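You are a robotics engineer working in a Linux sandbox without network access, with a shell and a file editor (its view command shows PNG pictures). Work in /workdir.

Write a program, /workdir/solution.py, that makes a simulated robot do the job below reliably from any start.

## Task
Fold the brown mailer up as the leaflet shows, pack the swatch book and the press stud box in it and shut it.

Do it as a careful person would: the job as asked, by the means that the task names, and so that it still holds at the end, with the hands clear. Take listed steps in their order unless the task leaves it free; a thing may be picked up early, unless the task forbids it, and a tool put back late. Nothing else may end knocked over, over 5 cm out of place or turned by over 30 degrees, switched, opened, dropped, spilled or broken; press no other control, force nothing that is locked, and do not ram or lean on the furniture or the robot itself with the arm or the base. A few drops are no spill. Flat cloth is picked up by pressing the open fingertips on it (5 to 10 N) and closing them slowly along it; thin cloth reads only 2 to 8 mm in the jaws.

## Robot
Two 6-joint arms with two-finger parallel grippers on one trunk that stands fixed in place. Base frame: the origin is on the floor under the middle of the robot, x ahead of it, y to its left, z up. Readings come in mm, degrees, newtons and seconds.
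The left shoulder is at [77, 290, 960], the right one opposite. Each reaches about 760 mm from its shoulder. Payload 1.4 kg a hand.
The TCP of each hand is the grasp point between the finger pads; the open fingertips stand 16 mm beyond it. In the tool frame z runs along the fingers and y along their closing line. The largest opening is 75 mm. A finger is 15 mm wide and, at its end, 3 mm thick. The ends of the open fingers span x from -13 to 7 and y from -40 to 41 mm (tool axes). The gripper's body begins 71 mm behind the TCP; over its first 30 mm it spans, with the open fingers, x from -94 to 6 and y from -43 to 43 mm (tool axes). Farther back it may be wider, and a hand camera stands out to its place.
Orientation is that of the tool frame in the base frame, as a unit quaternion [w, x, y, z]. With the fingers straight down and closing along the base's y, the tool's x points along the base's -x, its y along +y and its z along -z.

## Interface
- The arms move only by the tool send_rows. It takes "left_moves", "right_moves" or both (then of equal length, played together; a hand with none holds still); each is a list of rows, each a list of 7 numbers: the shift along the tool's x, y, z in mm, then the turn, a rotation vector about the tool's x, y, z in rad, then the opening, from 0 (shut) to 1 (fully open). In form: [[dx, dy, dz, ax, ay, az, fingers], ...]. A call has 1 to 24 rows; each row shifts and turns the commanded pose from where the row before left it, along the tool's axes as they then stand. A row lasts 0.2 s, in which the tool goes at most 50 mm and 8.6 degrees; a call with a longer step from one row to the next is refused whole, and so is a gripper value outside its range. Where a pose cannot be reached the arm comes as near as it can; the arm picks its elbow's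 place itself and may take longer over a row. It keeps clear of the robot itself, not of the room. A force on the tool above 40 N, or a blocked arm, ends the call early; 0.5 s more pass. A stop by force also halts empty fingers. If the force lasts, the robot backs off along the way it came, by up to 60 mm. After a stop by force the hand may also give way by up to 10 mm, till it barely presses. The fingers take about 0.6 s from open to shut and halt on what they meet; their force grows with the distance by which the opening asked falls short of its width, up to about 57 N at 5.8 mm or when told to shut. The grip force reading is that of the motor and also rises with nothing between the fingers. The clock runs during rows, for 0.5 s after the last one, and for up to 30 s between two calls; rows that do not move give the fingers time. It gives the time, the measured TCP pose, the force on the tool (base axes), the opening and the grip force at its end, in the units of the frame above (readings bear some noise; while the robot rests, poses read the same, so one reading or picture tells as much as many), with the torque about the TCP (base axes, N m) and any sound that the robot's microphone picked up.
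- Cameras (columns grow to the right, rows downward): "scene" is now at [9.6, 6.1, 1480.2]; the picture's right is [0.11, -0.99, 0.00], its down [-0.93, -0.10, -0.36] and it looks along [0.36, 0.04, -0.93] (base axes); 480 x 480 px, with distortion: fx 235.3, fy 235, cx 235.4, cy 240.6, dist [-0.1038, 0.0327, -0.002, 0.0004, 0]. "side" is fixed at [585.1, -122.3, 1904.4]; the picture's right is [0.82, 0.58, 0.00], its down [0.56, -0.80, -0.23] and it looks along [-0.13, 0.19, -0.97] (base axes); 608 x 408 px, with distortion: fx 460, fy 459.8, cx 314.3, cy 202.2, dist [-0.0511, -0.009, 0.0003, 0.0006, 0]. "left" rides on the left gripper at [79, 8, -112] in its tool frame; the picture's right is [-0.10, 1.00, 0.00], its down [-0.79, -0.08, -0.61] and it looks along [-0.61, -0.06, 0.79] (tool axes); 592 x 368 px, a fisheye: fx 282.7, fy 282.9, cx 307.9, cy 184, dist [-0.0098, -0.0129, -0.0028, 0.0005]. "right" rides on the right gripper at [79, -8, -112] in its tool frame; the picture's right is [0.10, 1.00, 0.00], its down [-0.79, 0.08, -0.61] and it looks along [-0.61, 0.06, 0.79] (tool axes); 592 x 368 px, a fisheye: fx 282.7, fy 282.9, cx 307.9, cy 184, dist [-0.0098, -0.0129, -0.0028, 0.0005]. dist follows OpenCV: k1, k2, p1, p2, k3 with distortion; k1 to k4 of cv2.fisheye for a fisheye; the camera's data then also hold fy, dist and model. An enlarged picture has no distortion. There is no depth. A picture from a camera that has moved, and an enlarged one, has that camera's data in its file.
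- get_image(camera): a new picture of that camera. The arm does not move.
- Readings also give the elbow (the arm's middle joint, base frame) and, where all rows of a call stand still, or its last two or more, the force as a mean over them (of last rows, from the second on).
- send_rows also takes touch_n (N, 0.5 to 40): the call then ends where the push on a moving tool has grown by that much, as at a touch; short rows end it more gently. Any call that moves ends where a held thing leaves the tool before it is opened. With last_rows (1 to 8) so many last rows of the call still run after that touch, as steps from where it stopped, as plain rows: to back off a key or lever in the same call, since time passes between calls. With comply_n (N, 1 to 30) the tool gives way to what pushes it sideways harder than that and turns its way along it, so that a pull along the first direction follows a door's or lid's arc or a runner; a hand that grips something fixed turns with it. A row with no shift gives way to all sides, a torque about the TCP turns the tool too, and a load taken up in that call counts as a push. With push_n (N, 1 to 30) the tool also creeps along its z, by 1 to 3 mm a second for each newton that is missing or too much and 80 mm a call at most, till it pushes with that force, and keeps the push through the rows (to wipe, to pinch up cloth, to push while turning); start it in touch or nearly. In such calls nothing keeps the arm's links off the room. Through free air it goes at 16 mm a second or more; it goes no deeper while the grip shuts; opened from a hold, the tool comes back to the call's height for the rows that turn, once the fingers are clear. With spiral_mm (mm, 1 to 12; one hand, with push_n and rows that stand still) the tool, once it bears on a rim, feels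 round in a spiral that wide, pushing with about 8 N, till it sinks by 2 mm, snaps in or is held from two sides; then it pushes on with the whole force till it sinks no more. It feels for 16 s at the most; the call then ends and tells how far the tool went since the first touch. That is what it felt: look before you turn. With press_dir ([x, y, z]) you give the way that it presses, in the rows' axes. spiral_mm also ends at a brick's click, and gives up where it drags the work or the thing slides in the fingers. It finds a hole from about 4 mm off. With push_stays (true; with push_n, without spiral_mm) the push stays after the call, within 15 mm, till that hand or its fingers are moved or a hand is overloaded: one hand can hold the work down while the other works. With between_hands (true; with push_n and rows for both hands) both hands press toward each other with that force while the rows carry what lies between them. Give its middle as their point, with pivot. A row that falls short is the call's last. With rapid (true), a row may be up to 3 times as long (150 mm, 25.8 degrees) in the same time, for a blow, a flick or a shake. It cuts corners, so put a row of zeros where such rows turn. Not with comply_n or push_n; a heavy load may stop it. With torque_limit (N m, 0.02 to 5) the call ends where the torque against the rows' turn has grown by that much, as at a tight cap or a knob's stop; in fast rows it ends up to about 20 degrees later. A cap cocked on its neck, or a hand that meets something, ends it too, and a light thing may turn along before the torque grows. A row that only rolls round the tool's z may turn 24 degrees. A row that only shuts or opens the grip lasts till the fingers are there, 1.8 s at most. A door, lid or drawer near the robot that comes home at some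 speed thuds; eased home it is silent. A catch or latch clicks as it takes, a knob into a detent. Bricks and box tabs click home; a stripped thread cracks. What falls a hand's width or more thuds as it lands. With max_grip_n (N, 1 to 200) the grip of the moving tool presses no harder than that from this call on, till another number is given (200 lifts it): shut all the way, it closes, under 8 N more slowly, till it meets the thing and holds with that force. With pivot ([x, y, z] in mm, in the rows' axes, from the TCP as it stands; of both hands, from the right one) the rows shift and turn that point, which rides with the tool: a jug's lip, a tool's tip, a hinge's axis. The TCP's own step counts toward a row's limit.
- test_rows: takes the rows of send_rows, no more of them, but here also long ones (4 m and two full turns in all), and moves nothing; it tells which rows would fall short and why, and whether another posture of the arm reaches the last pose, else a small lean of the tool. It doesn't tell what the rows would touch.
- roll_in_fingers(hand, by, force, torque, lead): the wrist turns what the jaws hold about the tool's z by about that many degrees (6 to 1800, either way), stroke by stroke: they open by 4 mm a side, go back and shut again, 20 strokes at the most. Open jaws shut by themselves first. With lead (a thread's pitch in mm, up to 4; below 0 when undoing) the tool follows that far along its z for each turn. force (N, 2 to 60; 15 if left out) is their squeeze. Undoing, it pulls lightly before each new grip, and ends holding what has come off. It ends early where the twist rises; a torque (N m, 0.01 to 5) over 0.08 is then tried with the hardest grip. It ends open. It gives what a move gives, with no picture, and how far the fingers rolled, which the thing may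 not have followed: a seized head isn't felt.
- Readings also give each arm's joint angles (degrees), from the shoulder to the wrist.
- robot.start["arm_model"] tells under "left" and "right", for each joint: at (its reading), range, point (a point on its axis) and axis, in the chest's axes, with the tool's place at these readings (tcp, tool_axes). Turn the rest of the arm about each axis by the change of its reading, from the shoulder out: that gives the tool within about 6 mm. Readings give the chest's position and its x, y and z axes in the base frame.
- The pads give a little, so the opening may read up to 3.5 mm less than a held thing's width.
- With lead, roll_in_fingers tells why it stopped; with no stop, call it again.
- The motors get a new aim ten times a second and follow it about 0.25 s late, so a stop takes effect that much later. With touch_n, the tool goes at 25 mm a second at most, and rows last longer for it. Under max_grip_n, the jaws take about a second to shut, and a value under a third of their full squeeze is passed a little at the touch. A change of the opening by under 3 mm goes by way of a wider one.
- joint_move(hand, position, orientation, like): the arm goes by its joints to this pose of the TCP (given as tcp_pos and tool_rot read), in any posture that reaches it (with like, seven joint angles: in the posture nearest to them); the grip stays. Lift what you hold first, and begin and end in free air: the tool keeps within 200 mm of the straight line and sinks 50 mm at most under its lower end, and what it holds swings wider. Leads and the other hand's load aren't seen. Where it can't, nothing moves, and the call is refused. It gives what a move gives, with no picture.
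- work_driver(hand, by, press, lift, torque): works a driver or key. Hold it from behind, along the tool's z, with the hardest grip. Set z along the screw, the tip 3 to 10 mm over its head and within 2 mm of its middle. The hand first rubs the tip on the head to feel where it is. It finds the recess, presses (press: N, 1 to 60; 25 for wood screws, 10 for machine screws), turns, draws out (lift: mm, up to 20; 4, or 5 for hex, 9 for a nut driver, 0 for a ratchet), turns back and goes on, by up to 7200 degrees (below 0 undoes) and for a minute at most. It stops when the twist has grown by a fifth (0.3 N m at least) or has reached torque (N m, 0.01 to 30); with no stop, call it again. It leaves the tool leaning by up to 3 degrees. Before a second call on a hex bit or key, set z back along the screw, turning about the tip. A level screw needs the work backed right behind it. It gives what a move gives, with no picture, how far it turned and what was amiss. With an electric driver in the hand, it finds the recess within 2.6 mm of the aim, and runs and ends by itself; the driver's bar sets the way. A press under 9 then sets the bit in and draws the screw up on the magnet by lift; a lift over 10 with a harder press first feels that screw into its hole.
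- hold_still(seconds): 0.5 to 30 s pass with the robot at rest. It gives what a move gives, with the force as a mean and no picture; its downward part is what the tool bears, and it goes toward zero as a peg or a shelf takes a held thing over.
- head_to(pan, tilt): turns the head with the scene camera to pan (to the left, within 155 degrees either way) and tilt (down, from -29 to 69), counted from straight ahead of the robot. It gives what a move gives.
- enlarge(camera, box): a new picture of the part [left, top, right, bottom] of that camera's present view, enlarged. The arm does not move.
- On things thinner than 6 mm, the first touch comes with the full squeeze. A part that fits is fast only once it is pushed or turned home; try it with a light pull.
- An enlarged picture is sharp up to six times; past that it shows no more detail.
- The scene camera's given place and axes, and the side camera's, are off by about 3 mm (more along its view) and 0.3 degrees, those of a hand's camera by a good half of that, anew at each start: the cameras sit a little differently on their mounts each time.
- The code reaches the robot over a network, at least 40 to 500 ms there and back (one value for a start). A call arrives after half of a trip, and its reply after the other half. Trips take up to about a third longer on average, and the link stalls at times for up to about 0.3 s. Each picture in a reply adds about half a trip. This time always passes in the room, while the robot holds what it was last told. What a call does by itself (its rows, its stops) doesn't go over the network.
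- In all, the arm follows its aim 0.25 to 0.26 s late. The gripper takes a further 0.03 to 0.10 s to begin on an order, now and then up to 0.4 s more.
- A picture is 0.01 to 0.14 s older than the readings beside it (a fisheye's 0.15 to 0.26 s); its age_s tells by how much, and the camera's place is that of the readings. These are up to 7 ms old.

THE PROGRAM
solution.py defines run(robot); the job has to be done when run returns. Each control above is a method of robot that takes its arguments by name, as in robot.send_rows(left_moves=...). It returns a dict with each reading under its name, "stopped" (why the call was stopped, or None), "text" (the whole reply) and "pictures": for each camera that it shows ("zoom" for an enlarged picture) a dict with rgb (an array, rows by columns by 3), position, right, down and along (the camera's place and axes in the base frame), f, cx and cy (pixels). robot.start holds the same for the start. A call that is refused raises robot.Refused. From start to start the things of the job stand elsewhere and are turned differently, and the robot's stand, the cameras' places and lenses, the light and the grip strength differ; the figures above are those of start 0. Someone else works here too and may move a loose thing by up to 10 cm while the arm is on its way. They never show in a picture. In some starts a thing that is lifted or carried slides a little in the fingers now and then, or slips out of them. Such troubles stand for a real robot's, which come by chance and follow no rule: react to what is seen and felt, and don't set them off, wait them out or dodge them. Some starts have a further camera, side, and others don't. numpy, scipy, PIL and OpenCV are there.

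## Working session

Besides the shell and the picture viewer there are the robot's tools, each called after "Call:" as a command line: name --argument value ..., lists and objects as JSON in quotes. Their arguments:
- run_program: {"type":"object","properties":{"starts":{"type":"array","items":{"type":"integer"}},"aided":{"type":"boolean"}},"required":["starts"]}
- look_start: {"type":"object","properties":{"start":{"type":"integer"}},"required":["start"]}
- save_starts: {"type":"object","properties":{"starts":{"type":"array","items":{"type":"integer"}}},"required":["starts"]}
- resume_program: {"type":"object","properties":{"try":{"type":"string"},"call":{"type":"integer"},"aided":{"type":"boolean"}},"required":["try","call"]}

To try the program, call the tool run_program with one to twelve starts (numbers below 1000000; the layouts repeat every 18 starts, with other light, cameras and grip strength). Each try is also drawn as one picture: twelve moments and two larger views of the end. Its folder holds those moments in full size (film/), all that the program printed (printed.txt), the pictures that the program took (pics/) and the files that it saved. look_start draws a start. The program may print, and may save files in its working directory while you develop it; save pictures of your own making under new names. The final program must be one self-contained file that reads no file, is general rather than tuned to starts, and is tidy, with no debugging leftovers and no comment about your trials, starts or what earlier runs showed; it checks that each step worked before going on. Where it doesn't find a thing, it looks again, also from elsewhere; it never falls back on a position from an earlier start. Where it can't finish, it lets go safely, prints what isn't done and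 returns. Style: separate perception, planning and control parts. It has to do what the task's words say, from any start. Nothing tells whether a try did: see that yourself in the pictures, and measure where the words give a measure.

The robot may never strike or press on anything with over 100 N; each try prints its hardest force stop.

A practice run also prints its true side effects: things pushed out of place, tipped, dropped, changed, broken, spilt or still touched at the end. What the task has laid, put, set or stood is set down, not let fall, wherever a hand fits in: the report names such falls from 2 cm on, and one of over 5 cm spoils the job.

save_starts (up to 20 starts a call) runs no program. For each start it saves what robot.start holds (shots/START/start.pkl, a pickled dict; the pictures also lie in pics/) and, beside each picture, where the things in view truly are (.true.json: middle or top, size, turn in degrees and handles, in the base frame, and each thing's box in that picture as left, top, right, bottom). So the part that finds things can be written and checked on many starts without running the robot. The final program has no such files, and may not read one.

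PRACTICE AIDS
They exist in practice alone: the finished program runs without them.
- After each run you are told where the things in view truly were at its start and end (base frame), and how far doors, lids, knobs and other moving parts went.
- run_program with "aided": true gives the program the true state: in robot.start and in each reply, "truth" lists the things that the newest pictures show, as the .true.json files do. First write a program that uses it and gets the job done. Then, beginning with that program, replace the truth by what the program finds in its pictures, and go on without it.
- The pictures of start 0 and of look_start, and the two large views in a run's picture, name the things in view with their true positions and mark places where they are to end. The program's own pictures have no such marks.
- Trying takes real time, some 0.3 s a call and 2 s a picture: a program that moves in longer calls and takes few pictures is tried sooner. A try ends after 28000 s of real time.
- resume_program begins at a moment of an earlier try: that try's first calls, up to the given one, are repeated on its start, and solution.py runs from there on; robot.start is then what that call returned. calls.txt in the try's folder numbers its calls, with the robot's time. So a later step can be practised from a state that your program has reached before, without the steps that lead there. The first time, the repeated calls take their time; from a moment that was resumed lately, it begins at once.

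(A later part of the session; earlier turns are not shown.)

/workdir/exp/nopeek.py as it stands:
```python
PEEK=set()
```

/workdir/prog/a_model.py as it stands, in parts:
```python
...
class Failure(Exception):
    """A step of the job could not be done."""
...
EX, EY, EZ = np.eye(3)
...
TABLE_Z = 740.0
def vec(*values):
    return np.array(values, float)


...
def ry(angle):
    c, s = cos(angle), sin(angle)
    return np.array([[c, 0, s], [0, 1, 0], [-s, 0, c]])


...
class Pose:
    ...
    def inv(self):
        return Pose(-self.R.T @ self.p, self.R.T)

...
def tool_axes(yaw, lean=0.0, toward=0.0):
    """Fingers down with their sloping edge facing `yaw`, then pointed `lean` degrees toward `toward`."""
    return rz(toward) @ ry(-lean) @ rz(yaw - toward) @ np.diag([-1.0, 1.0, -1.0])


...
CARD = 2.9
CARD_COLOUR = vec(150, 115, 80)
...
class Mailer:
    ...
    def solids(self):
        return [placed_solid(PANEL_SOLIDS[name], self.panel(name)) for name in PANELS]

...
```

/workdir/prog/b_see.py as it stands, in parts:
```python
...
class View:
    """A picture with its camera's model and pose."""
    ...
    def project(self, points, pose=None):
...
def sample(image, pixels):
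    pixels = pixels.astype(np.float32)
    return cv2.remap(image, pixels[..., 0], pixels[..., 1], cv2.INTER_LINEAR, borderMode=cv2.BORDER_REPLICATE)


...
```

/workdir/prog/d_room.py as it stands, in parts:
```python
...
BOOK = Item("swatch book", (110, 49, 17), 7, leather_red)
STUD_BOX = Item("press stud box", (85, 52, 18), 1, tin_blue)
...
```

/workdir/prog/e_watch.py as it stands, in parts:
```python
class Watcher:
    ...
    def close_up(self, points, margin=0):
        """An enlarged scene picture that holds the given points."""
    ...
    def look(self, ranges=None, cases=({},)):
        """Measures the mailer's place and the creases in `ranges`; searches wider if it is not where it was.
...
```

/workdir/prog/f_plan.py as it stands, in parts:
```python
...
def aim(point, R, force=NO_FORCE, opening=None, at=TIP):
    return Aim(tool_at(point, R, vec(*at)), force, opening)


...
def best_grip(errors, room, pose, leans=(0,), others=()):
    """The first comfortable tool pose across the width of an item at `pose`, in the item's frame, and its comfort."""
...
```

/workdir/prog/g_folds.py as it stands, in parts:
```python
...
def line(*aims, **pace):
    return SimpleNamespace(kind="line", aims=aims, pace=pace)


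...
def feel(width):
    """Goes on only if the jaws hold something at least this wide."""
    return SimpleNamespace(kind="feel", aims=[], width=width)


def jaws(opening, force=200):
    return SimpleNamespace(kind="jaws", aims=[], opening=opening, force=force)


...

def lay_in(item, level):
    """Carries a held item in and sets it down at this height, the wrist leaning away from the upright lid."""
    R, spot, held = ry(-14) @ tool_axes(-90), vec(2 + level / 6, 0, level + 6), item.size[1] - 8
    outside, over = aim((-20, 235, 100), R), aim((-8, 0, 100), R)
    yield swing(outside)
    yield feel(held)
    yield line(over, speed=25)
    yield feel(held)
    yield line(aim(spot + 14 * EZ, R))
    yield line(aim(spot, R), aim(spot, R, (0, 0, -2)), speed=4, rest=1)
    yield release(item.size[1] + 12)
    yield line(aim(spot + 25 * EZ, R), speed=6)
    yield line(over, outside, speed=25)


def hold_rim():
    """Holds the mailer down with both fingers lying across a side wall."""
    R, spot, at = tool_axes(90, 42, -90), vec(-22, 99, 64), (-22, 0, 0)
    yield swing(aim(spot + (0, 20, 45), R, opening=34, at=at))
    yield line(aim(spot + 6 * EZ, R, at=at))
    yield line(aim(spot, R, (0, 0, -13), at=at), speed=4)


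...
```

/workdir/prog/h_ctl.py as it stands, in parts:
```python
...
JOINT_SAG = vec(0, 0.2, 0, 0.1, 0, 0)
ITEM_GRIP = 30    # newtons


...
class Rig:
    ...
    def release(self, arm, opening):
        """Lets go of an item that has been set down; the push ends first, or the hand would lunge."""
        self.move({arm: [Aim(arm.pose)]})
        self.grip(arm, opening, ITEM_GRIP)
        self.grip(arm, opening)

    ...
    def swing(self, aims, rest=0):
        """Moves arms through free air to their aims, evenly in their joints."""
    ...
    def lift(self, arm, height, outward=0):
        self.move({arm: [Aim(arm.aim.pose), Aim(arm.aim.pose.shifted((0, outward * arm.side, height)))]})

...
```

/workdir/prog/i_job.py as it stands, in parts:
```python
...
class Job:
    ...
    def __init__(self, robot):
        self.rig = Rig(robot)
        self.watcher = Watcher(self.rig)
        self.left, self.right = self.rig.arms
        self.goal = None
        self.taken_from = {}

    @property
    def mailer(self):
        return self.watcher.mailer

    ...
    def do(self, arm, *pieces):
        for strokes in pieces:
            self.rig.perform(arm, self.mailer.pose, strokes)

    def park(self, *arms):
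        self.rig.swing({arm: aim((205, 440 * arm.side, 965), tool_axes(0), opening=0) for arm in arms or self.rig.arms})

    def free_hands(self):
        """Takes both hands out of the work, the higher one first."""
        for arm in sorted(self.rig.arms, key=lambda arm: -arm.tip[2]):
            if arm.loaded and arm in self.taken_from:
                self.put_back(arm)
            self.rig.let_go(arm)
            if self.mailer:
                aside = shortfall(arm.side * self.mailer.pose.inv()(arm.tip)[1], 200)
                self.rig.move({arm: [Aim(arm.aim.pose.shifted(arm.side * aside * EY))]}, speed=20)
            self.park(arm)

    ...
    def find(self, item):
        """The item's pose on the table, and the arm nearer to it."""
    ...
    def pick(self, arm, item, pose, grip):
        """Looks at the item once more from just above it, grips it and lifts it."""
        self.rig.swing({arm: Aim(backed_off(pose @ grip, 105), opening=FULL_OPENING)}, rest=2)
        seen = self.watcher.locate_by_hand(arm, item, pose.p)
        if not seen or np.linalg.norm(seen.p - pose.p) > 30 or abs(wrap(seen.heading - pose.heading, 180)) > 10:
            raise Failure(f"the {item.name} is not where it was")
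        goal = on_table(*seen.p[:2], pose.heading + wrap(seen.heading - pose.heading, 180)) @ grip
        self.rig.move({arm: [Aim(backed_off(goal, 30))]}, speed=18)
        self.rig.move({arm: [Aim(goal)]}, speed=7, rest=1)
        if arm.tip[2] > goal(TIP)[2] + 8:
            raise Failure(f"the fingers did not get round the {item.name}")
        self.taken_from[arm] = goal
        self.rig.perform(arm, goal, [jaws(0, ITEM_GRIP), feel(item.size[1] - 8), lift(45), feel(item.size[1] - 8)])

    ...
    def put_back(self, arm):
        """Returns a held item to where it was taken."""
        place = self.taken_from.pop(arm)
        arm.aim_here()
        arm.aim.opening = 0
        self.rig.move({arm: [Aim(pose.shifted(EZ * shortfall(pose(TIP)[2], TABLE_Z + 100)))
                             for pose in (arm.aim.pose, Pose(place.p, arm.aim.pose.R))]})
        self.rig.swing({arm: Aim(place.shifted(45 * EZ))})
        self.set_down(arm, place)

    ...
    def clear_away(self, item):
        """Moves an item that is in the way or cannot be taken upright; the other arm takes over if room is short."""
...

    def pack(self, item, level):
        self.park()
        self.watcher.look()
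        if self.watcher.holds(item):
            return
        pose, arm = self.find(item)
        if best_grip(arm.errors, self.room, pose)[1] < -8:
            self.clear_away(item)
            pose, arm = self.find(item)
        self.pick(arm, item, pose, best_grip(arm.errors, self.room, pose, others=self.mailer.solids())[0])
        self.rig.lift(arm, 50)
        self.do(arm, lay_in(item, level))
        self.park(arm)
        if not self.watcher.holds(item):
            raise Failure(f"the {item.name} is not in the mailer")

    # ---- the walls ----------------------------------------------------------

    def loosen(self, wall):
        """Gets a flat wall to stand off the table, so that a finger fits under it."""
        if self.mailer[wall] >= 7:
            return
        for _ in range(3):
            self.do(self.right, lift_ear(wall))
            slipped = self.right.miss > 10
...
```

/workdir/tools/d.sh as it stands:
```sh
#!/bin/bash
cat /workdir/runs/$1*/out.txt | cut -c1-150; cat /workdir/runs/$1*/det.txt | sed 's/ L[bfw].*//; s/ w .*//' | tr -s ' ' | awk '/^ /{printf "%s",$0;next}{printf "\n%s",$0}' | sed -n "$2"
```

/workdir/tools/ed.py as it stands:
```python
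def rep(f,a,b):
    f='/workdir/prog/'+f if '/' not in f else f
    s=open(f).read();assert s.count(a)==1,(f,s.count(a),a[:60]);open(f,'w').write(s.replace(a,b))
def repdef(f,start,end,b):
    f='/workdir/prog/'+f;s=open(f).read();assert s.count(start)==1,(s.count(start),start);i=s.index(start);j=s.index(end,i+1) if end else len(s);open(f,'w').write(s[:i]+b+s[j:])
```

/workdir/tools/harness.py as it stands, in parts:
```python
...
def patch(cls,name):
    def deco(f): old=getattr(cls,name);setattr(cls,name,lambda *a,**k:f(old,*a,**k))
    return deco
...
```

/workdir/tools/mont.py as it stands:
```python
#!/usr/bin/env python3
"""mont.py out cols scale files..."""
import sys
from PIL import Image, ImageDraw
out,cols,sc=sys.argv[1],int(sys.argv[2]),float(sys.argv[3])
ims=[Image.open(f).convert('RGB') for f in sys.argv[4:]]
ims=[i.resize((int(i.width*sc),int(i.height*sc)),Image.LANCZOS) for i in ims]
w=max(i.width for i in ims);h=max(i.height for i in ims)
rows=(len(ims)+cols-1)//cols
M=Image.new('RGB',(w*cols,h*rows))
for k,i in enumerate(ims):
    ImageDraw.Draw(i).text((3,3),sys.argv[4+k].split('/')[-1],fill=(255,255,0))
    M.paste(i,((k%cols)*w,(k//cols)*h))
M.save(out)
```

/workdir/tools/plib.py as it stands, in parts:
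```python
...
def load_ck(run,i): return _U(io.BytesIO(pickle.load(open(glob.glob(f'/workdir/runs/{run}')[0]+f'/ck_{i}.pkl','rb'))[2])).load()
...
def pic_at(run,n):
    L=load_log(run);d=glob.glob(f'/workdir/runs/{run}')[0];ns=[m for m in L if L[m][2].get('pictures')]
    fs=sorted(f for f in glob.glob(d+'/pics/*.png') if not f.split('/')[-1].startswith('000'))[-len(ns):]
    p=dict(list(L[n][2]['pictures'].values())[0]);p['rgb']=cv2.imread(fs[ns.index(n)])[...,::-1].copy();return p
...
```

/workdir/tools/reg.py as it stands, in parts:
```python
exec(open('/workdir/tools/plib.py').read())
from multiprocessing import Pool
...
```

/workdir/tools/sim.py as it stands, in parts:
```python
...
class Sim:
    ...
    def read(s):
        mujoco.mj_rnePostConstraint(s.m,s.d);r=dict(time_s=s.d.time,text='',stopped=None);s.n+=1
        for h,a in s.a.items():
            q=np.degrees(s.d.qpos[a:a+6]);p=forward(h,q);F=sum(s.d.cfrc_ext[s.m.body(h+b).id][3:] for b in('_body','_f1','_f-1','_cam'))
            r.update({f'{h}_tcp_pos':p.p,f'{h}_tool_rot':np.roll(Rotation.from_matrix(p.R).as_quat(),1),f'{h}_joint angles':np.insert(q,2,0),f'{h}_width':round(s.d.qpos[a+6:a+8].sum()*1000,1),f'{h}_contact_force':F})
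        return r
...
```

View /workdir/pics/m.png

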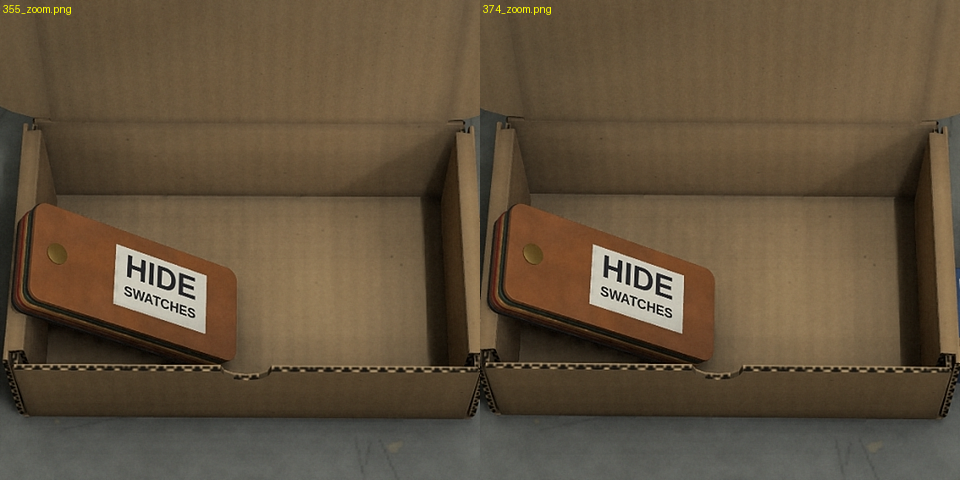

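```bash
cd /workdir; cat tools/ed.py; cat tools/plib.py | head -40; cat tools/mk.py; ls runs/065_start91 | head -30; sed -n 1,62p prog/g_folds.py; grep -n "holds\|look_inside" prog/*.py tools/*.py
```

```text
def rep(f,a,b):
    f='/workdir/prog/'+f if '/' not in f else f
    s=open(f).read();assert s.count(a)==1,(f,s.count(a),a[:60]);open(f,'w').write(s.replace(a,b))
def repdef(f,start,end,b):
    f='/workdir/prog/'+f;s=open(f).read();assert s.count(start)==1,(s.count(start),start);i=s.index(start);j=s.index(end,i+1) if end else len(s);open(f,'w').write(s[:i]+b+s[j:])
import sys,glob,pickle,json,time
def program(): return '\n\n\n'.join(open(f).read().strip('\n') for f in sorted(glob.glob('/workdir/prog/[a-z]_*.py')))+'\n'
exec(compile(program(),'prog','exec'))
np.set_printoptions(precision=1, suppress=True, linewidth=200, legacy='1.25')
import io
class _U(pickle.Unpickler):
    def persistent_load(s,i): return None if i=='robot' else np.zeros(i,'f') if isinstance(i,tuple) else globals()[i]
def load_ck(run,i): return _U(io.BytesIO(pickle.load(open(glob.glob(f'/workdir/runs/{run}')[0]+f'/ck_{i}.pkl','rb'))[2])).load()
import functools
@functools.cache
def corner_of(run): return corner_of('065_start91') if run[:3] in('068','069') else load_ck(run,sorted(glob.glob(glob.glob(f'/workdir/runs/{run}')[0]+'/ck_*'))[0].split('_')[-1][:-4]).room.corner
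@functools.lru_cache(2)
def load_log(run): return {n:(name,k,r) for n,name,k,r in pickle.load(open(glob.glob(f'/workdir/runs/{run}')[0]+'/log.pkl','rb'))}
def pic_at(run,n):
    L=load_log(run);d=glob.glob(f'/workdir/runs/{run}')[0];ns=[m for m in L if L[m][2].get('pictures')]
    fs=sorted(f for f in glob.glob(d+'/pics/*.png') if not f.split('/')[-1].startswith('000'))[-len(ns):]
    p=dict(list(L[n][2]['pictures'].values())[0]);p['rgb']=cv2.imread(fs[ns.index(n)])[...,::-1].copy();return p
def readings_at(run,n):
    L=load_log(run);return next(L[m][2] for m in range(n,0,-1) if m in L and 'left_tcp_pos' in L[m][2])
def look_at(run,n):
    "state before the look whose first picture is call n -> (mailer, fit, truth angles)"
    d=glob.glob(f'/workdir/runs/{run}')[0];_,p,h,ang,rng,sp,arms=next(l[:7] for l in pickle.load(open(d+'/looks.pkl','rb')) if l[0]==n)
    hands=[b for hand,P,R,w in arms for b in hand_solids(hand,Pose(P,R),w)]
    return Mailer(on_table(*p[:2],h)).changed(ang),MailerFit(View(pic_at(run,n),Pose(*sp)),corner_of(run),hands),rng
#!/usr/bin/env python3
"""mk.py final | mk.py LAST TRIES [run_glob:ck ...] [exp.py] -> solution.py (several checkpoints: chosen by the reply they resume from)"""
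import sys,glob,zlib,base64,pickle
src='\n\n\n'.join(open(f).read().strip('\n') for f in sorted(glob.glob('/workdir/prog/[a-z]_*.py')))+'\n';a=sys.argv[1:]
if a[0]!='final':
    st={};exp=''
    for x in a[2:]:
        if x.endswith('.py'): exp+=open(x).read();continue
        g,ck=x.split(':');run=glob.glob(f'/workdir/runs/{g}')[0];b=open(f'{run}/ck_{ck}.pkl','rb').read();n=pickle.loads(b)[0];print('resume',run.split('/')[-1],'call',n)
        st[next(r['text'] for m,_,_,r in pickle.load(open(run+'/log.pkl','rb')) if m==n)[:600]]=base64.b64encode(zlib.compress(b)).decode()
    src+=open('/workdir/tools/harness.py').read()+f'\nSTATES={st!r};LAST={a[0]};TRIES={a[1]}\n'+exp
compile(src,'solution.py','exec');open('/workdir/solution.py','w').write(src)
calls.txt
ck_0.pkl
ck_1.pkl
ck_10.pkl
ck_2.pkl
ck_3.pkl
ck_4.pkl
ck_5.pkl
ck_6.pkl
ck_7.pkl
ck_8.pkl
ck_9.pkl
det.txt
film
film.png
log.pkl
looks.pkl
out.txt
pics
pk_043_look.jpg
pk_044_look.jpg
pk_046_loc.jpg
pk_048_loc.jpg
pk_050_hand.jpg
pk_063_loc.jpg
pk_065_loc.jpg
pk_067_hand.jpg
pk_081_look.jpg
pk_086_look.jpg
pk_088_look.jpg
# ---- strokes ----------------------------------------------------------------
# Each function below yields the strokes of one hand for one piece of the job.
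# They are written for the left hand, in the mailer's frame; the right hand
# plays their mirror image.  Card springs back, so every fold is overbent.

END = {"front": -1, "back": 1}
BESIDE = aim((0, 230, 120), tool_axes(0, 10, 0))


def swing(goal):
    return SimpleNamespace(kind="swing", aims=[goal])


def line(*aims, **pace):
    return SimpleNamespace(kind="line", aims=aims, pace=pace)


def wait(seconds):
    return SimpleNamespace(kind="wait", aims=[], seconds=seconds)


def feel(width):
    """Goes on only if the jaws hold something at least this wide."""
    return SimpleNamespace(kind="feel", aims=[], width=width)


def jaws(opening, force=200):
    return SimpleNamespace(kind="jaws", aims=[], opening=opening, force=force)


def release(opening):
    return SimpleNamespace(kind="release", aims=[], opening=opening)


def lift(height):
    """Eases the hand's force and raises it from wherever it is."""
    return SimpleNamespace(kind="lift", aims=[], height=height)


def hold_down(x, y, force, R, opening=0):
    yield swing(aim((x, y, 75), R, opening=opening))
    yield line(aim((x, y, 14), R))
    yield line(aim((x, y, 7), R), aim((x, y, 7), R, (0, 0, -force)), speed=4)


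def hold_for(wall):
    """Holds the floor down from a side that leaves the other hand room at this wall's ear."""
    if wall == "front":
        yield from hold_down(25, 25, 15, tool_axes(-25, 50, -115))
    else:
        yield from hold_down(10, 15, 17, rx(-25) @ tool_axes(0, 15, 0))


def brace_for_front():
    yield line(aim((25, 25, 7), tool_axes(-25, 50, -115), (-3, 0, -16)))


def hold_side_wall():
    """Holds the blank by its flat side wall, out of the lid's way."""
    yield lift(100)
    yield from hold_down(0, 176, 18, tool_axes(90, 33, -90), 72)

prog/a_model.py:55:    """Interpolates in a table {x: value}, and holds its end values."""
prog/e_watch.py:9:        """An enlarged scene picture that holds the given points."""
prog/e_watch.py:74:    def look_inside(self):
prog/e_watch.py:83:    def holds(self, item):
prog/e_watch.py:85:        return (item.colour(self.look_inside()[1]) > 0.6).mean() > 0.025
prog/g_folds.py:438:    """Bends the tuck flap past square while the lid's unbroken crease holds the lid up, then tips the lid."""
prog/h_ctl.py:6:JOINT_LAG = vec(0.2, 0.75, 0.35, 0.35, 0.35, 0.35)    # degrees by which friction holds a joint back
prog/i_job.py:203:        if self.watcher.holds(item):
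prog/i_job.py:213:        if not self.watcher.holds(item):
tools/dry2.py:32:def holds(s,i): H[0]+=1;return H[0]%2==0
tools/dry2.py:33:Watcher.holds=holds
tools/harness.py:46:@patch(Watcher,'holds')
tools/harness.py:48:    r=old(s,item);t=truth().get(item.name);keep('holds');say('[%d]'%SPY.n,'holds',r,t and(s.mailer.pose.inv()(t['centre']).round(),t['yaw'],t['tilt']));return r
```

```bash
cd /workdir; cp -r prog bak/prog_070; cat > /tmp/e.py <<'EOF'
exec(open('/workdir/tools/ed.py').read())
repdef('e_watch.py','    def look_inside',None,'''    def locate_inside(self, item, level):
        """About where in the mailer's frame an item lies that is seen through the open top, or None."""
        opening = self.mailer.pose([[(x, y, 62) for x in range(-54, 55, 2)] for y in range(-90, 91, 2)])
        view = self.close_up(opening.reshape(-1, 3))
        colours = sample(cv2.GaussianBlur(view.rgb, (0, 0), 1), view.project(opening))
        colours *= CARD_COLOUR / np.median(np.r_[colours[:12], colours[-12:]], (0, 1))
        mask = cv2.medianBlur(np.uint8(item.colour(colours) > 0.6), 3) > 0
        if mask.mean() < 0.02:
            return None
        ray = (opening[mask].min(0) + opening[mask].max(0)) / 2 - view.pose.p
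        height = TABLE_Z + level + 0.7 * item.size[2]
        return self.mailer.pose.inv()(view.pose.p + ray * (height - view.pose.p[2]) / ray[2])
''')
repdef('g_folds.py','def lay_in','def hold_rim','''def carry_in(item):
    """Brings a held item over the open mailer."""
    yield swing(aim((-20, 235, 100), PACKING))
    yield feel(item)
    yield line(aim((-8, 0, 100), PACKING), speed=25)
    yield feel(item)


def take_inside(item, x, y, level):
    """Takes up an item that has fallen into the mailer."""
    R = ry(np.clip(1 - 0.6 * x, 0, 11)) @ PACKING
    grip = vec(np.clip(x, -20, 15), np.clip(y, -40, 40), level + 6)
    yield swing(aim((-20, 235, 115), R, opening=72))
    yield line(aim(grip - 105 * R[:, 2], R), speed=25)
    yield line(aim(grip, R), speed=7, rest=1)
    yield jaws(0, ITEM_GRIP)
    yield lift(14)
    yield feel(item)


def lay_down(item, level):
    """Sets a held item down at this height in the middle of the mailer."""
    spot = vec(2 + level / 6, 0, level + 6)
    yield line(aim(spot + 14 * EZ, PACKING))
    yield feel(item)
    yield line(aim(spot, PACKING), aim(spot, PACKING, (0, 0, -2)), speed=4, rest=1)
    yield release(item.size[1] + 12)
    yield line(aim(spot + 25 * EZ, PACKING), speed=6)
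    yield line(aim((-8, 0, 100), PACKING), aim((-20, 235, 100), PACKING), speed=25)


''')
rep('g_folds.py','''BESIDE = aim((0, 230, 120), tool_axes(0, 10, 0))
''','''BESIDE = aim((0, 230, 120), tool_axes(0, 10, 0))
PACKING = ry(-14) @ tool_axes(-90)    # the wrist leans away from the upright lid
ITEM_GRIP = 30    # newtons
''')
rep('h_ctl.py','ITEM_GRIP = 30    # newtons\n','')
repdef('i_job.py','    def pack(','    # ---- the walls','''    def fetch(self, item):
        """Picks an item off the table and holds it over the mailer; returns the arm that has it."""
        pose, arm = self.find(item)
        if best_grip(arm.errors, self.room, pose)[1] < -8:
            self.clear_away(item)
            pose, arm = self.find(item)
        self.pick(arm, item, pose, best_grip(arm.errors, self.room, pose, others=self.mailer.solids())[0])
        self.do(arm, [lift(50)], carry_in(item))
        return arm

    def pack(self, item, level):
        """Lays an item in; one that has fallen in is taken up again, as long as the fingers get round it."""
        self.park()
        self.watcher.look()
        spot = self.watcher.locate_inside(item, level)
        if spot is None:
            arm = self.fetch(item)
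        elif self.regrips[item] < 2:
            self.regrips[item] += 1
            arm = self.left if spot[1] > 0 else self.right
            self.do(arm, take_inside(item, spot[0], abs(spot[1]), level))
        else:
            return
        self.do(arm, lay_down(item, level))
        self.park(arm)
        spot = self.watcher.locate_inside(item, level)
        if spot is None or abs(spot[1]) > 35:
            raise Failure(f"the {item.name} does not lie in the middle of the mailer")

''')
rep('i_job.py','''        self.taken_from = {}
''','''        self.taken_from = {}
        self.regrips = {BOOK: 0, STUD_BOX: 0}
''')
EOF
python3 /tmp/e.py; grep -n "feel(" prog/*.py; cat tools/harness.py
```

```text
prog/g_folds.py:24:def feel(width):
prog/g_folds.py:107:    yield feel(1)
prog/g_folds.py:154:    yield feel(1)
prog/g_folds.py:327:    yield feel(item)
prog/g_folds.py:329:    yield feel(item)
prog/g_folds.py:341:    yield feel(item)
prog/g_folds.py:348:    yield feel(item)
prog/g_folds.py:379:    yield feel(1)
prog/g_folds.py:413:    yield feel(1)
prog/i_job.py:153:        self.rig.perform(arm, goal, [jaws(0, ITEM_GRIP), feel(item.size[1] - 8), lift(45), feel(item.size[1] - 8)])
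prog/i_job.py:174:        self.rig.perform(arm, place, [feel(item.size[1] - 8)])


# ---- development harness ----
import pickle, base64, zlib, traceback, sys, io, time
np.set_printoptions(precision=1, suppress=True, linewidth=200, legacy='1.25')
def say(*a): print(*[round(float(x),2) if isinstance(x,(float,np.floating)) else x for x in a],file=_OUT,flush=True)
ABBR={'front wall':'F','back wall':'B','lid':'lid','tuck flap':'tuck'}
for _n in('left','right'):
    for _a,_b in(('front ear','fe'),('back ear','be'),('outer wall','o'),('wall top','t'),('inner wall','i'),('lid wing','w')): ABBR[_n+' '+_a]=_n[0].upper()+_b
LONG={(n[0].upper()+''.join(w[0] for w in n.split()[1:]) if ' ' in n else {'front':'F','back':'B'}.get(n,n)):n for n in PANELS if n!='floor'}
class Spy:
    def __init__(s,robot,n): s._r=robot;s.start=robot.start;s.Refused=robot.Refused;s.n=n;s.log=[];s.last={}
    def __getattr__(s,name):
        def f(**k):
            s.n+=1;r=getattr(s._r,name)(**k);s.last=r
            s.log.append((s.n,name,k,{x:({c:{u:w for u,w in p.items() if u!='rgb'} for c,p in y.items()} if x=='pictures' else y) for x,y in r.items()}))
            odd=[l for l in r['text'].split('\n') if any(w in l for w in('short','heard','stopped'))]
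            if odd: say('  #',s.n,*[o[:110] for o in odd])
            return r
        return f
def truth():
    T={}
    for t in SPY.last.get('truth') or []:
        if t['name'][13:] in ABBR and 'moves' in t: T[ABBR[t['name'][13:]]]=t['now']
        elif 'centre' in t: T[t['name']]=t
    return T
def keep(label): cv2.imwrite('pk_%03d_%s.jpg'%(SPY.n,label.replace(' ','_')),list(SPY.last['pictures'].values())[0]['rgb'][...,::-1],[1,96])
def patch(cls,name):
    def deco(f): old=getattr(cls,name);setattr(cls,name,lambda *a,**k:f(old,*a,**k))
    return deco
@patch(MailerFit,'agreement')
def _(old,s,m): global AG;AG=old(s,m);return AG
@patch(Watcher,'look')
def _(old,s,ranges=None,cases=({},)):
    before=s.mailer;LOOKS.append((SPY.n+1,before.pose.p,before.pose.heading,before.angles,ranges,(s.scene.pose.p,s.scene.pose.R),[(a.hand,a.pose.p,a.pose.R,a.width) for a in s.rig.arms],cases))
    try: return old(s,ranges,cases)
    finally:
        m=s.mailer;T=truth();t=T.get('brown mailer');keep('look');e=m.pose.minus(on_table(*t['centre'][:2],t['yaw']+90))[[0,1,5]].round() if t else ''
        say('[%d]'%SPY.n,'%.0f,%.0f,%.0f'%(*m.pose.p[:2],m.pose.heading),e,'%.2f'%AG,*[f"{k}={m[n]:.0f}"+(f"({T[k]:.0f})" if abs(T.get(k,m[n])-m[n])>3 else '') for k,n in LONG.items() if n in(ranges or{}) or abs(T.get(k,m[n])-m[n])>(8 if k[1:] not in('t','i') else 14)])
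def _item(s,how,item,p):
    t=truth().get(item.name);keep(how);say('[%d]'%SPY.n,how,item.name[:5],p and np.r_[p.p[:2],p.heading].round(),p and t and np.r_[p.p[:2]-t['centre'][:2],wrap(p.heading-t['yaw'],180)].round());return p
@patch(Watcher,'locate')
def _(old,s,item): return _item(s,'loc',item,old(s,item))
@patch(Watcher,'locate_by_hand')
def _(old,s,arm,item,near): return _item(s,'hand',item,old(s,arm,item,near))
@patch(Watcher,'holds')
def _(old,s,item):
    r=old(s,item);t=truth().get(item.name);keep('holds');say('[%d]'%SPY.n,'holds',r,t and(s.mailer.pose.inv()(t['centre']).round(),t['yaw'],t['tilt']));return r
@patch(Watcher,'survey')
def _(old,s):
    old(s);l=find_leaflet(s.scene,s.room.corner);g=working_pose(s.room);pickle.dump(s.scene.data,open('scene.pkl','wb'))
    say('survey',s.mailer.pose.p[:2],s.mailer.pose.heading,s.room.corner,l and np.r_[l.p[:2],l.heading],'goal',g.p[:2],g.heading)
_fae=fit_arm_errors
def fit_arm_errors(h,shots,b): r=_fae(h,shots,b);say('cal',len(shots),r[1],r[0].params[:9].round());return r
@patch(Rig,'perform')
def _(old,s,arm,frame,strokes):
    name=getattr(strokes,'__name__','')
    for i,st in enumerate(strokes):
        old(s,arm,frame,[st])
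        print(SPY.n,arm.hand[0],name,i,st.kind,'tip',frame.inv()(arm.tip).round(),'err',((arm.tip-arm.aim.pose(TIP))@frame.R).round(),'F',arm.force@frame.R,'w',arm.width,arm.reading('grip_force'),file=_DET,flush=True)
        if (name,i) in PEEK: peek(f'{name}{i}')
def peek(label):
    w=JOB.watcher;w.close_up(w.mailer.pose(block((-110,-150,0),(130,150,100))));keep(label);T=truth()
    print('   ',label,*[f'{k}={T[k]:.0f}' for k in LONG if abs(T.get(k,0))>1.5],file=_DET,flush=True)
class _P(pickle.Pickler):
    def persistent_id(s,o):
        if isinstance(o,Spy): return 'robot'
        if isinstance(o,type) and globals().get(o.__name__) is o and o.__name__!='Rotation': return o.__name__
        if isinstance(o,np.ndarray) and o.size>50000: return o.shape
class _U(pickle.Unpickler):
    def persistent_load(s,i): return SPY if i=='robot' else np.zeros(i,'f') if isinstance(i,tuple) else globals()[i]
def run(robot):
    global _OUT,_DET,SPY,JOB,LOOKS
    _OUT=open('out.txt','w');_DET=open('det.txt','w');SPY=Spy(robot,0);LOOKS=[];first=0
    try:
        if STATES:
            import difflib;STATE=STATES[max(STATES,key=lambda k:difflib.SequenceMatcher(None,k,robot.start['text'][:600],False).ratio())]
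            SPY.n,first,b=pickle.loads(zlib.decompress(base64.b64decode(STATE)));JOB=_U(io.BytesIO(b)).load()
            if 'left_tcp_pos' in robot.start: JOB.rig.readings=robot.start
        else: JOB=Job(SPY)
        if 'experiment' in globals(): experiment(JOB)
        for i,(name,step) in list(enumerate(JOB.steps()))[first:LAST+1]:
            def logged():
                try: return step()
                except Failure as f: say('!! FAIL',SPY.n,f);raise
            t=JOB.attempt(logged,TRIES)
            if t: say('!! GAVE UP',name,t);break
            b=io.BytesIO();_P(b).dump(JOB);pickle.dump((SPY.n,i+1,b.getvalue()),open(f'ck_{i}.pkl','wb'));say('== CK',i,name[:22],'call',SPY.n,'t',JOB.rig.readings['time_s'])
    except Exception:
        say(*[l.strip()[-40:] for l in traceback.format_exc().split("\n") if l.startswith("  File")],traceback.format_exc()[-200:])
    pickle.dump(SPY.log,open('log.pkl','wb'));pickle.dump(LOOKS,open('looks.pkl','wb'))
PEEK={('lift_ear',3),('raise_by_ear',6),('raise_front',1),('straighten_ear',4),('straighten_ear',7),('overbend_front',2),('bend_back',4),('raise_side_wall',4),('stand_wall_up',3),('catch_wall',2),('roll_inner_wall',0),('pinch_wall',1),('seat_wall',2),('seat_wall',3),('lay_in',5),('twist_wing',5),('fold_wing',2),('fold_tuck',5),('take_lid',3),('take_lid',4),('take_lid',5),('roll_off_tuck',0),('press_lid',1)}
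```

```bash
cd /workdir; cat > /tmp/e.py <<'EOF'
exec(open('/workdir/tools/ed.py').read())
repdef('g_folds.py','def feel(','def jaws','''def feel(item=None):
    """Goes on only if the jaws hold this item, or card if no item is named."""
    return SimpleNamespace(kind="feel", aims=[], width=item.size[1] - 8 if item else 1)


''')
rep('i_job.py','''        self.taken_from = {}
''','''        self.picker, self.taken_from = self.left, None
''')
rep('i_job.py','if arm.loaded and arm in self.taken_from:','if arm is self.picker and arm.loaded and self.taken_from:')
rep('i_job.py','self.taken_from[arm] = goal','self.picker, self.taken_from = arm, goal')
rep('i_job.py','place = self.taken_from.pop(arm)','place, self.taken_from = self.taken_from, None')
rep('i_job.py','''holds it over the mailer; returns the arm that has it."""''','''holds it over the mailer."""''')
rep('i_job.py','''carry_in(item))
        return arm
''','''carry_in(item))
''')
rep('i_job.py','''            arm = self.fetch(item)
''','''            self.fetch(item)
''')
rep('i_job.py','''            arm = self.left if spot[1] > 0 else self.right
            self.do(arm, take_inside(item, spot[0], abs(spot[1]), level))
        else:
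            return
        self.do(arm, lay_down(item, level))
        self.park(arm)
''','''            self.do(self.picker, take_inside(item, spot[0], spot[1] * self.picker.side, level))
        else:
            return
        self.do(self.picker, lay_down(item, level))
        self.park(self.picker)
''')
rep('/workdir/tools/harness.py','''@patch(Watcher,'holds')
def _(old,s,item):
    r=old(s,item);''','''@patch(Watcher,'locate_inside')
def _(old,s,item,level):
    r=old(s,item,level);''')
rep('/workdir/tools/harness.py','''            if 'left_tcp_pos' in robot.start''','''            if not hasattr(JOB,'picker'): JOB.picker,JOB.taken_from=JOB.left,None
            JOB.regrips={BOOK:0,STUD_BOX:0}
            if 'left_tcp_pos' in robot.start''')
EOF
python3 /tmp/e.py; sed -i 's/feel(1)/feel()/; s/feel(item.size\[1\] - 8)/feel(item)/g' prog/g_folds.py prog/i_job.py; grep -n "feel(" prog/*.py
cat > tools/ins.py <<'EOF'
exec(open('/workdir/tools/plib.py').read())
import re
for d in sorted(glob.glob('/workdir/runs/06[0-5]_*')+glob.glob('/workdir/runs/070_*')):
    run=d.split('/')[-1]
    try: L=[l for l in open(d+'/out.txt') if 'holds' in l]
    except FileNotFoundError: continue
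    if not L: continue
    try: J=load_ck(run,7)
    except Exception:
        try: J=load_ck(run,'d7')
        except Exception: continue
    out=[]
    for l in L:
        n=int(re.match(r'\[(\d+)',l)[1]);p=pic_at(run,n);w=J.watcher
        w.close_up=lambda pts,m=0:View(p,w.scene.pose)
        a,b=w.locate_inside(BOOK,CARD),w.locate_inside(STUD_BOX,20)
        f=lambda a:'-' if a is None else '%d,%d'%tuple(a[:2].round())
        t=re.search(r'array\(\[(.*?)\]',l)
        out.append(f"{f(a)}/{f(b)}"+(' ('+t[1].replace(' ','').replace('.','')+')' if 'True' in l and t else ''))
    print(run,' | '.join(out))
EOF
python3 tools/ins.py
```

```text
prog/g_folds.py:24:def feel(item=None):
prog/g_folds.py:107:    yield feel()
prog/g_folds.py:154:    yield feel()
prog/g_folds.py:327:    yield feel(item)
prog/g_folds.py:329:    yield feel(item)
prog/g_folds.py:341:    yield feel(item)
prog/g_folds.py:348:    yield feel(item)
prog/g_folds.py:379:    yield feel()
prog/g_folds.py:413:    yield feel()
prog/i_job.py:153:        self.rig.perform(arm, goal, [jaws(0, ITEM_GRIP), feel(item), lift(45), feel(item)])
prog/i_job.py:174:        self.rig.perform(arm, place, [feel(item)])
063_start72 -/- | -1,-4/- (1,-5,11) | -1,-4/- | -1,-4/-1,0 (1,0,29)
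063_start73 -/- | 0,0/- (6,1,11) | 0,0/- | 0,0/-2,0 (5,4,29)
063_start75 -/- | 10,-23/- (-2,-6,11) | -1,-6/- | -1,-6/-7,-3 (-4,-2,29)
063_start79 -/- | -2,-22/- (0,5,11) | -2,0/- | -2,0/-7,1 (-1,7,29)
063_start82 -/- | -2,-1/- (-5,-1,11) | -2,-1/- | -2,-1/-1,-1 (-0,-0,29)
063_start85 -/- | 0,-4/- (6,-4,11) | 1,-4/- | 2,-4/-5,2 (7,4,29)
063_start86 -/- | -1,-2/- (-1,-3,11) | -1,-2/- | -2,-1/-1,-1 (3,-1,29)
063_start88 -/- | -/- | -1,-3/- (0,-9,11) | -1,-3/- | -1,-3/0,-1 (4,-5,29)
063_start89 -/- | 12,-19/- (3,-3,11) | 1,0/- | 3,0/-5,1 (1,-1,29)
065_start101 -/- | -/- | -2,-2/- (-5,-4,11) | -2,-2/- | -2,-2/-1,4 (-1,3,29)
065_start102 -/- | -/- | -4,0/- (-1,-2,11) | -4,0/- | -4,0/- | -4,0/- | -4,0/-2,2 (3,2,29)
065_start103 -/- | 3,0/- (2,3,11) | 2,0/- | 1,0/-3,2 (2,7,29)
065_start107 -/- | 2,-4/- (7,-4,11) | 2,-4/- | 2,-4/-5,0 (4,2,29)
065_start113 -/- | -2,-2/- (4,4,11) | -2,-2/- | -2,-2/- | -2,-2/-2,-2 (5,5,29)
065_start115 -/- | -2,-4/- (1,-2,11) | -2,-4/- | -2,-4/-3,0 (5,3,29)
065_start117 -/- | 2,-4/- (7,-4,11) | 2,-4/- | 2,-4/-1,1 (7,1,29)
065_start124 -/- | -1,-4/- (-4,-4,11) | -1,-4/- | -1,-4/- | -1,-4/-3,-1 (-1,0,29)
065_start91 -/- | 0,-3/- (3,-4,11) | 0,-2/- | 2,-3/-3,2 (2,1,29)
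065_start93 -/- | 4,0/- (0,-4,11) | 4,0/- | 8,-20/-2,2 (-4,-1,29)
065_start94 -/- | 0,-2/- (6,-5,11) | 0,-2/- | 0,-2/-3,-3 (7,-5,29)
065_start96 -/- | 3,-3/- (0,-4,11) | 3,-3/- | 2,-3/-1,0 (-1,-0,29)
070_start91 -/- | 8,51/- (-13,53,43) | 10,51/- | 6,52/-
```

```bash
cd /workdir; cat > /tmp/e.py <<'EOF'
exec(open('/workdir/tools/ed.py').read())
repdef('e_watch.py','        ray = (opening',None,'''        middle = np.percentile(opening[mask], (4, 96), axis=0).mean(0)
        eye, middle = self.mailer.pose.inv()([view.pose.p, middle])
        leans_on_wall = abs(middle[1]) > 92 - item.size[0] / 2
        height = 45 if leans_on_wall else level + 0.7 * item.size[2]
        return eye + (middle - eye) * (height - eye[2]) / (middle - eye)[2]
''')
repdef('g_folds.py','def take_inside','    yield swing(aim((-20, 235, 115)','''def take_inside(item, middle, level):
    """Takes up an item that has fallen into the mailer; near the front wall the wrist leans less."""
    R = ry(np.clip(-0.5 * middle[0], 0, 11)) @ PACKING
    grip = np.clip(middle + (middle[2] - level - 6) * R[:, 2], (-20, -40, level + 6), (15, 40, level + 6))
''')
rep('i_job.py','spot[0], spot[1] * self.picker.side, level','spot * (1, self.picker.side, 1), level')
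EOF
python3 /tmp/e.py; python3 tools/ins.py | cut -c1-150 | grep "start75\|start79\|start89\|start93\|070"; python3 tools/mk.py 10 6 070_start91:d7 exp/nopeek.py; cat runs/070_start91/out.txt | cut -c1-150
```

```text
063_start75 -/- | -1,-7/- (-2,-6,11) | -1,-7/- | -1,-6/-6,-4 (-4,-2,29)
063_start79 -/- | -2,-1/- (0,5,11) | -2,0/- | -2,0/-7,2 (-1,7,29)
063_start89 -/- | 1,0/- (3,-3,11) | 1,0/- | 3,0/-5,1 (1,-1,29)
065_start93 -/- | 6,0/- (0,-4,11) | 4,0/- | 4,-1/-2,2 (-4,-1,29)
070_start91 -/- | -13,48/- (-13,53,43) | -13,48/- | -13,49/-
resume 070_start91 call 307
[292] 402,7,-0 [-1.  1.  1.] 0.96
[293] holds False (array([ -5., 409.,   8.]), 0.0, 0)
[295] loc swatc [395. 418. 180.] [-4.  2. -0.]
[297] hand swatc [396. 418. 179.] [-3.  2. -1.]
[307] holds True (array([-13.,  53.,  43.]), -91.0, 37)
CK d 7 307
[309] 402,7,-0 [-1.  1.  1.] 0.95
[310] holds False (array([ 155., -341.,    9.]), -120.0, 0)
[312] loc press [ 556. -333.   60.] [1. 1. 0.]
[315] hand press [ 558. -330.   60.] [3. 4. 0.]
[326] holds False (array([ -15., -148.,    9.]), 89.0, 0)
the press stud box is not in the mailer
CK d 8 326
```

```bash
cd /workdir; tail -3 runs/070_start91/calls.txt; sed -i 's/\[first:LAST+1\]/[globals().get("FIRST",first):LAST+1]/' tools/harness.py; printf 'FIRST=7\nPEEK={("take_inside",1),("take_inside",2),("take_inside",4),("lay_down",2),("lay_down",3)}\n' > exp/f7.py; python3 tools/mk.py 10 6 070_start91:d8 exp/f7.py
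```

```text
324 698.9 s send_rows
325 703.5 s send_rows
326 703.6 s enlarge
resume 070_start91 call 326
```

Call:
resume_program --try "070_start91" --call 326 --aided true

```text
start 91: the program ran to its end; ended at 736 s after 22 calls; force stops 0; side effects: stud box was dropped, not set down; press stud box was let fall 9 cm into its place; picture: runs/071_start91/film.png
truly, at the start (base frame, mm): brown mailer middle [400.0, 24.0, 741.0], turned -99.0 degrees; swatch book middle [398.0, 350.0, 748.0], turned 32.0 degrees; brown mailer inside top [404.0, 23.0, 743.0], turned -99.0 degrees; press stud box middle [481.0, -319.0, 749.0], turned -173.0 degrees; brown mailer right front ear middle [294.0, -87.0, 741.0], turned to -0.0 degrees (shut 90.0, open 0.0); brown mailer right outer wall middle [380.0, -109.0, 741.0], turned to -0.0 degrees (shut 90.0, open 0.0); brown mailer right wall top middle [375.0, -142.0, 741.0], turned to 0.0 degrees (shut 90.0, open 0.0); brown mailer right inner wall middle [370.0, -175.0, 741.0], turned to 0.0 degrees (shut 90.0, open 0.0); brown mailer front wall middle [312.0, 37.0, 741.0], turned to 0.0 degrees (shut 90.0, open 0.0); brown mailer right back ear middle [468.0, -114.0, 741.0], turned to 0.0 degrees (shut 90.0, open 0.0); brown mailer back wall middle [489.0, 10.0, 741.0], turned to -0.0 degrees (shut 90.0, open 0.0); brown mailer right lid wing middle [559.0, -116.0, 741.0], turned to 0.0 degrees (shut 90.0, open 0.0); brown mailer left front ear middle [332.0, 162.0, 741.0], turned to -0.0 degrees (shut 90.0, open 0.0); brown mailer lid middle [576.0, -3.0, 741.0], turned to -0.0 degrees (shut 90.0, open 0.0); brown mailer left outer wall middle [421.0, 156.0, 741.0], turned to -0.0 degrees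 (shut 90.0, open 0.0); mailer leaflet middle [645.0, 399.0, 873.0], turned -77.0 degrees
truly, at the end (base frame, mm): brown mailer middle [400.0, 9.0, 741.0], turned -91.0 degrees; swatch book middle [402.0, 29.0, 751.0], turned -83.0 degrees; brown mailer inside top [404.0, 9.0, 743.0], turned -91.0 degrees; press stud box middle [386.0, -141.0, 749.0], turned 89.0 degrees; brown mailer left front ear middle [367.0, 110.0, 773.0], turned to 89.5 degrees (shut 90.0, open 0.0); brown mailer left wall top middle [403.0, 109.0, 803.0], turned to 81.4 degrees (shut 90.0, open 0.0); brown mailer left lid wing middle [471.0, 122.0, 861.0], turned to 0.0 degrees (shut 90.0, open 0.0); brown mailer left outer wall middle [403.0, 113.0, 772.0], turned to 89.6 degrees (shut 90.0, open 0.0); brown mailer left inner wall middle [403.0, 106.0, 774.0], turned to 97.9 degrees (shut 90.0, open 0.0); brown mailer right wall top middle [398.0, -91.0, 803.0], turned to 80.2 degrees (shut 90.0, open 0.0); brown mailer right front ear middle [362.0, -90.0, 773.0], turned to 89.5 degrees (shut 90.0, open 0.0); brown mailer right lid wing middle [465.0, -107.0, 861.0], turned to -1.2 degrees (shut 90.0, open 0.0); brown mailer right outer wall middle [398.0, -94.0, 772.0], turned to 89.6 degrees (shut 90.0, open 0.0)
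truly, parts that move: brown mailer right front ear turns from 90 (shut) to 0 (open) degrees: -0 at the start, -0 to 89.5 on the way, 89.5 at the end; brown mailer right outer wall turns from 90 (shut) to 0 (open) degrees: -0 at the start, -0 to 89.6 on the way, 89.6 at the end; brown mailer right wall top turns from 90 (shut) to 0 (open) degrees: 0 at the start, 0 to 80.2 on the way, 80.2 at the end; brown mailer right inner wall turns from 90 (shut) to 0 (open) degrees: 0 at the start, 0 to 99.1 on the way, 99 at the end; brown mailer front wall turns from 90 (shut) to 0 (open) degrees: 0 at the start, 0 to 85.9 on the way, 85.4 at the end; brown mailer right back ear turns from 90 (shut) to 0 (open) degrees: 0 at the start, 0 to 89.5 on the way, 89.5 at the end; brown mailer back wall turns from 90 (shut) to 0 (open) degrees: -0 at the start, -0 to 86.1 on the way, 86.1 at the end; brown mailer right lid wing turns from 90 (shut) to 0 (open) degrees: 0 at the start, -1.2 to 0 on the way, -1.2 at the end
```

```bash
cd /workdir; cut -c1-170 runs/071_start91/out.txt; cut -c1-130 runs/071_start91/det.txt | grep -v "^   "; ls runs/071_start91/pk_*; python3 tools/mont.py pics/m.png 4 0.6 runs/071_start91/pk_*{take,lay,loc}*
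```

```text
[328] 402,11,-1 [-1.  2.  0.] 0.94
[329] holds [-13.   47.6  45. ] (array([-14.,  50.,  42.]), -91.0, 36)
[348] holds [-1.7 20.4 14.8] (array([-0., 18., 11.]), -83.0, 0)
File "solution.py", line 2379, in run :22],'call',SPY.n,'t',JOB.rig.readings['time_s'])
                   ~~~~~~~~~~^^^^^
_pickle.PicklingError: Can't pickle <function leather_red at 0x7f8c88702980>: import of module '<run_path>' failed

330 l take_inside 0 swing tip [-20. 235. 115.] err [-0. -0. -0.] F [-0.1  0.1  0.8] w 72.3 0.0
331 l take_inside 1 line tip [-25.  41. 111.] err [-3.  1. -2.] F [ 1.3 -1.8 -0.3] w 72.3 0.0
333 l take_inside 2 line tip [-0. 36. 15.] err [ 8. -4.  7.] F [-0.4  0.4 -3.3] w 72.2 0.0
335 l take_inside 3 jaws tip [-7. 41.  7.] err [ 1.  1. -2.] F [-0.  -0.  -1.2] w 49.3 26.4
336 l take_inside 4 lift tip [-9. 43. 21.] err [-1.  3. -2.] F [-0.3  0.5  1.6] w 49.1 25.9
337 l take_inside 5 feel tip [-9. 43. 21.] err [-1.  3. -2.] F [-0.3  0.5  1.6] w 49.1 25.9
338 l lay_down 0 line tip [ 2. -0. 21.] err [-1. -0. -2.] F [ 0.8 -2.   0.5] w 49.1 25.9
338 l lay_down 1 feel tip [ 2. -0. 21.] err [-1. -0. -2.] F [ 0.8 -2.   0.5] w 49.1 25.9
339 l lay_down 2 line tip [ 2.  2. 10.] err [-1.  2.  1.] F [ 0.4 -1.4 -3.5] w 49.0 26.6
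343 l lay_down 3 release tip [ 4.  2. 12.] err [ 2. -0.  3.] F [-0.4  0.5  0.2] w 61.0 0.0
345 l lay_down 4 line tip [ 3.  2. 34.] err [1. 2. 0.] F [-1.  -0.   0.1] w 61.0 0.1
346 l lay_down 5 line tip [-20. 233. 100.] err [ 0. -2.  0.] F [-0.4  0.4  0.1] w 61.0 0.0
runs/071_start91/pk_328_look.jpg
runs/071_start91/pk_329_holds.jpg
runs/071_start91/pk_332_take_inside1.jpg
runs/071_start91/pk_334_take_inside2.jpg
runs/071_start91/pk_337_take_inside4.jpg
runs/071_start91/pk_340_lay_down2.jpg
runs/071_start91/pk_344_lay_down3.jpg
runs/071_start91/pk_348_holds.jpgTraceback (most recent call last):
  File "/workdir/tools/mont.py", line 6, in <module>
    ims=[Image.open(f).convert('RGB') for f in sys.argv[4:]]
         ~~~~~~~~~~^^^
    fp = builtins.open(filename, "rb")
FileNotFoundError: [Errno 2] No such file or directory: 'runs/071_start91/pk_*loc*'
```

View /workdir/pics/m.png

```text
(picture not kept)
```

```bash
cd /workdir; head -22 prog/a_model.py; cat > /tmp/e.py <<'EOF'
exec(open('/workdir/tools/ed.py').read())
rep('/workdir/tools/harness.py',"        if isinstance(o,Spy): return 'robot'\n","        if isinstance(o,Spy): return 'robot'\n        if o is BOOK: return 'BOOK'\n        if o is STUD_BOX: return 'STUD_BOX'\n")
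EOF
python3 /tmp/e.py; python3 tools/mont.py pics/m.png 3 0.7 runs/071_start91/pk_*{take,lay}* runs/071_start91/pk_348*;  printf 'FIRST=7\nPEEK=set()\n' > exp/f7.py; python3 tools/mk.py 10 6 070_start91:d8 exp/f7.py
```

```text
"""Folds a roll-end mailer with two arms, packs two things in it and shuts it.

Units are mm, degrees and newtons.  The mailer's own frame has its origin on
the table under the middle of the floor panel, X toward the lid, Y to the left
and Z up.
"""
import re
from types import SimpleNamespace

import cv2
import numpy as np
from scipy.optimize import least_squares, minimize
from scipy.spatial import ConvexHull
from scipy.spatial.transform import Rotation


class Failure(Exception):
    """A step of the job could not be done."""


# =============================================================================
# Models: geometry, the arms and the mailer
resume 070_start91 call 326
```

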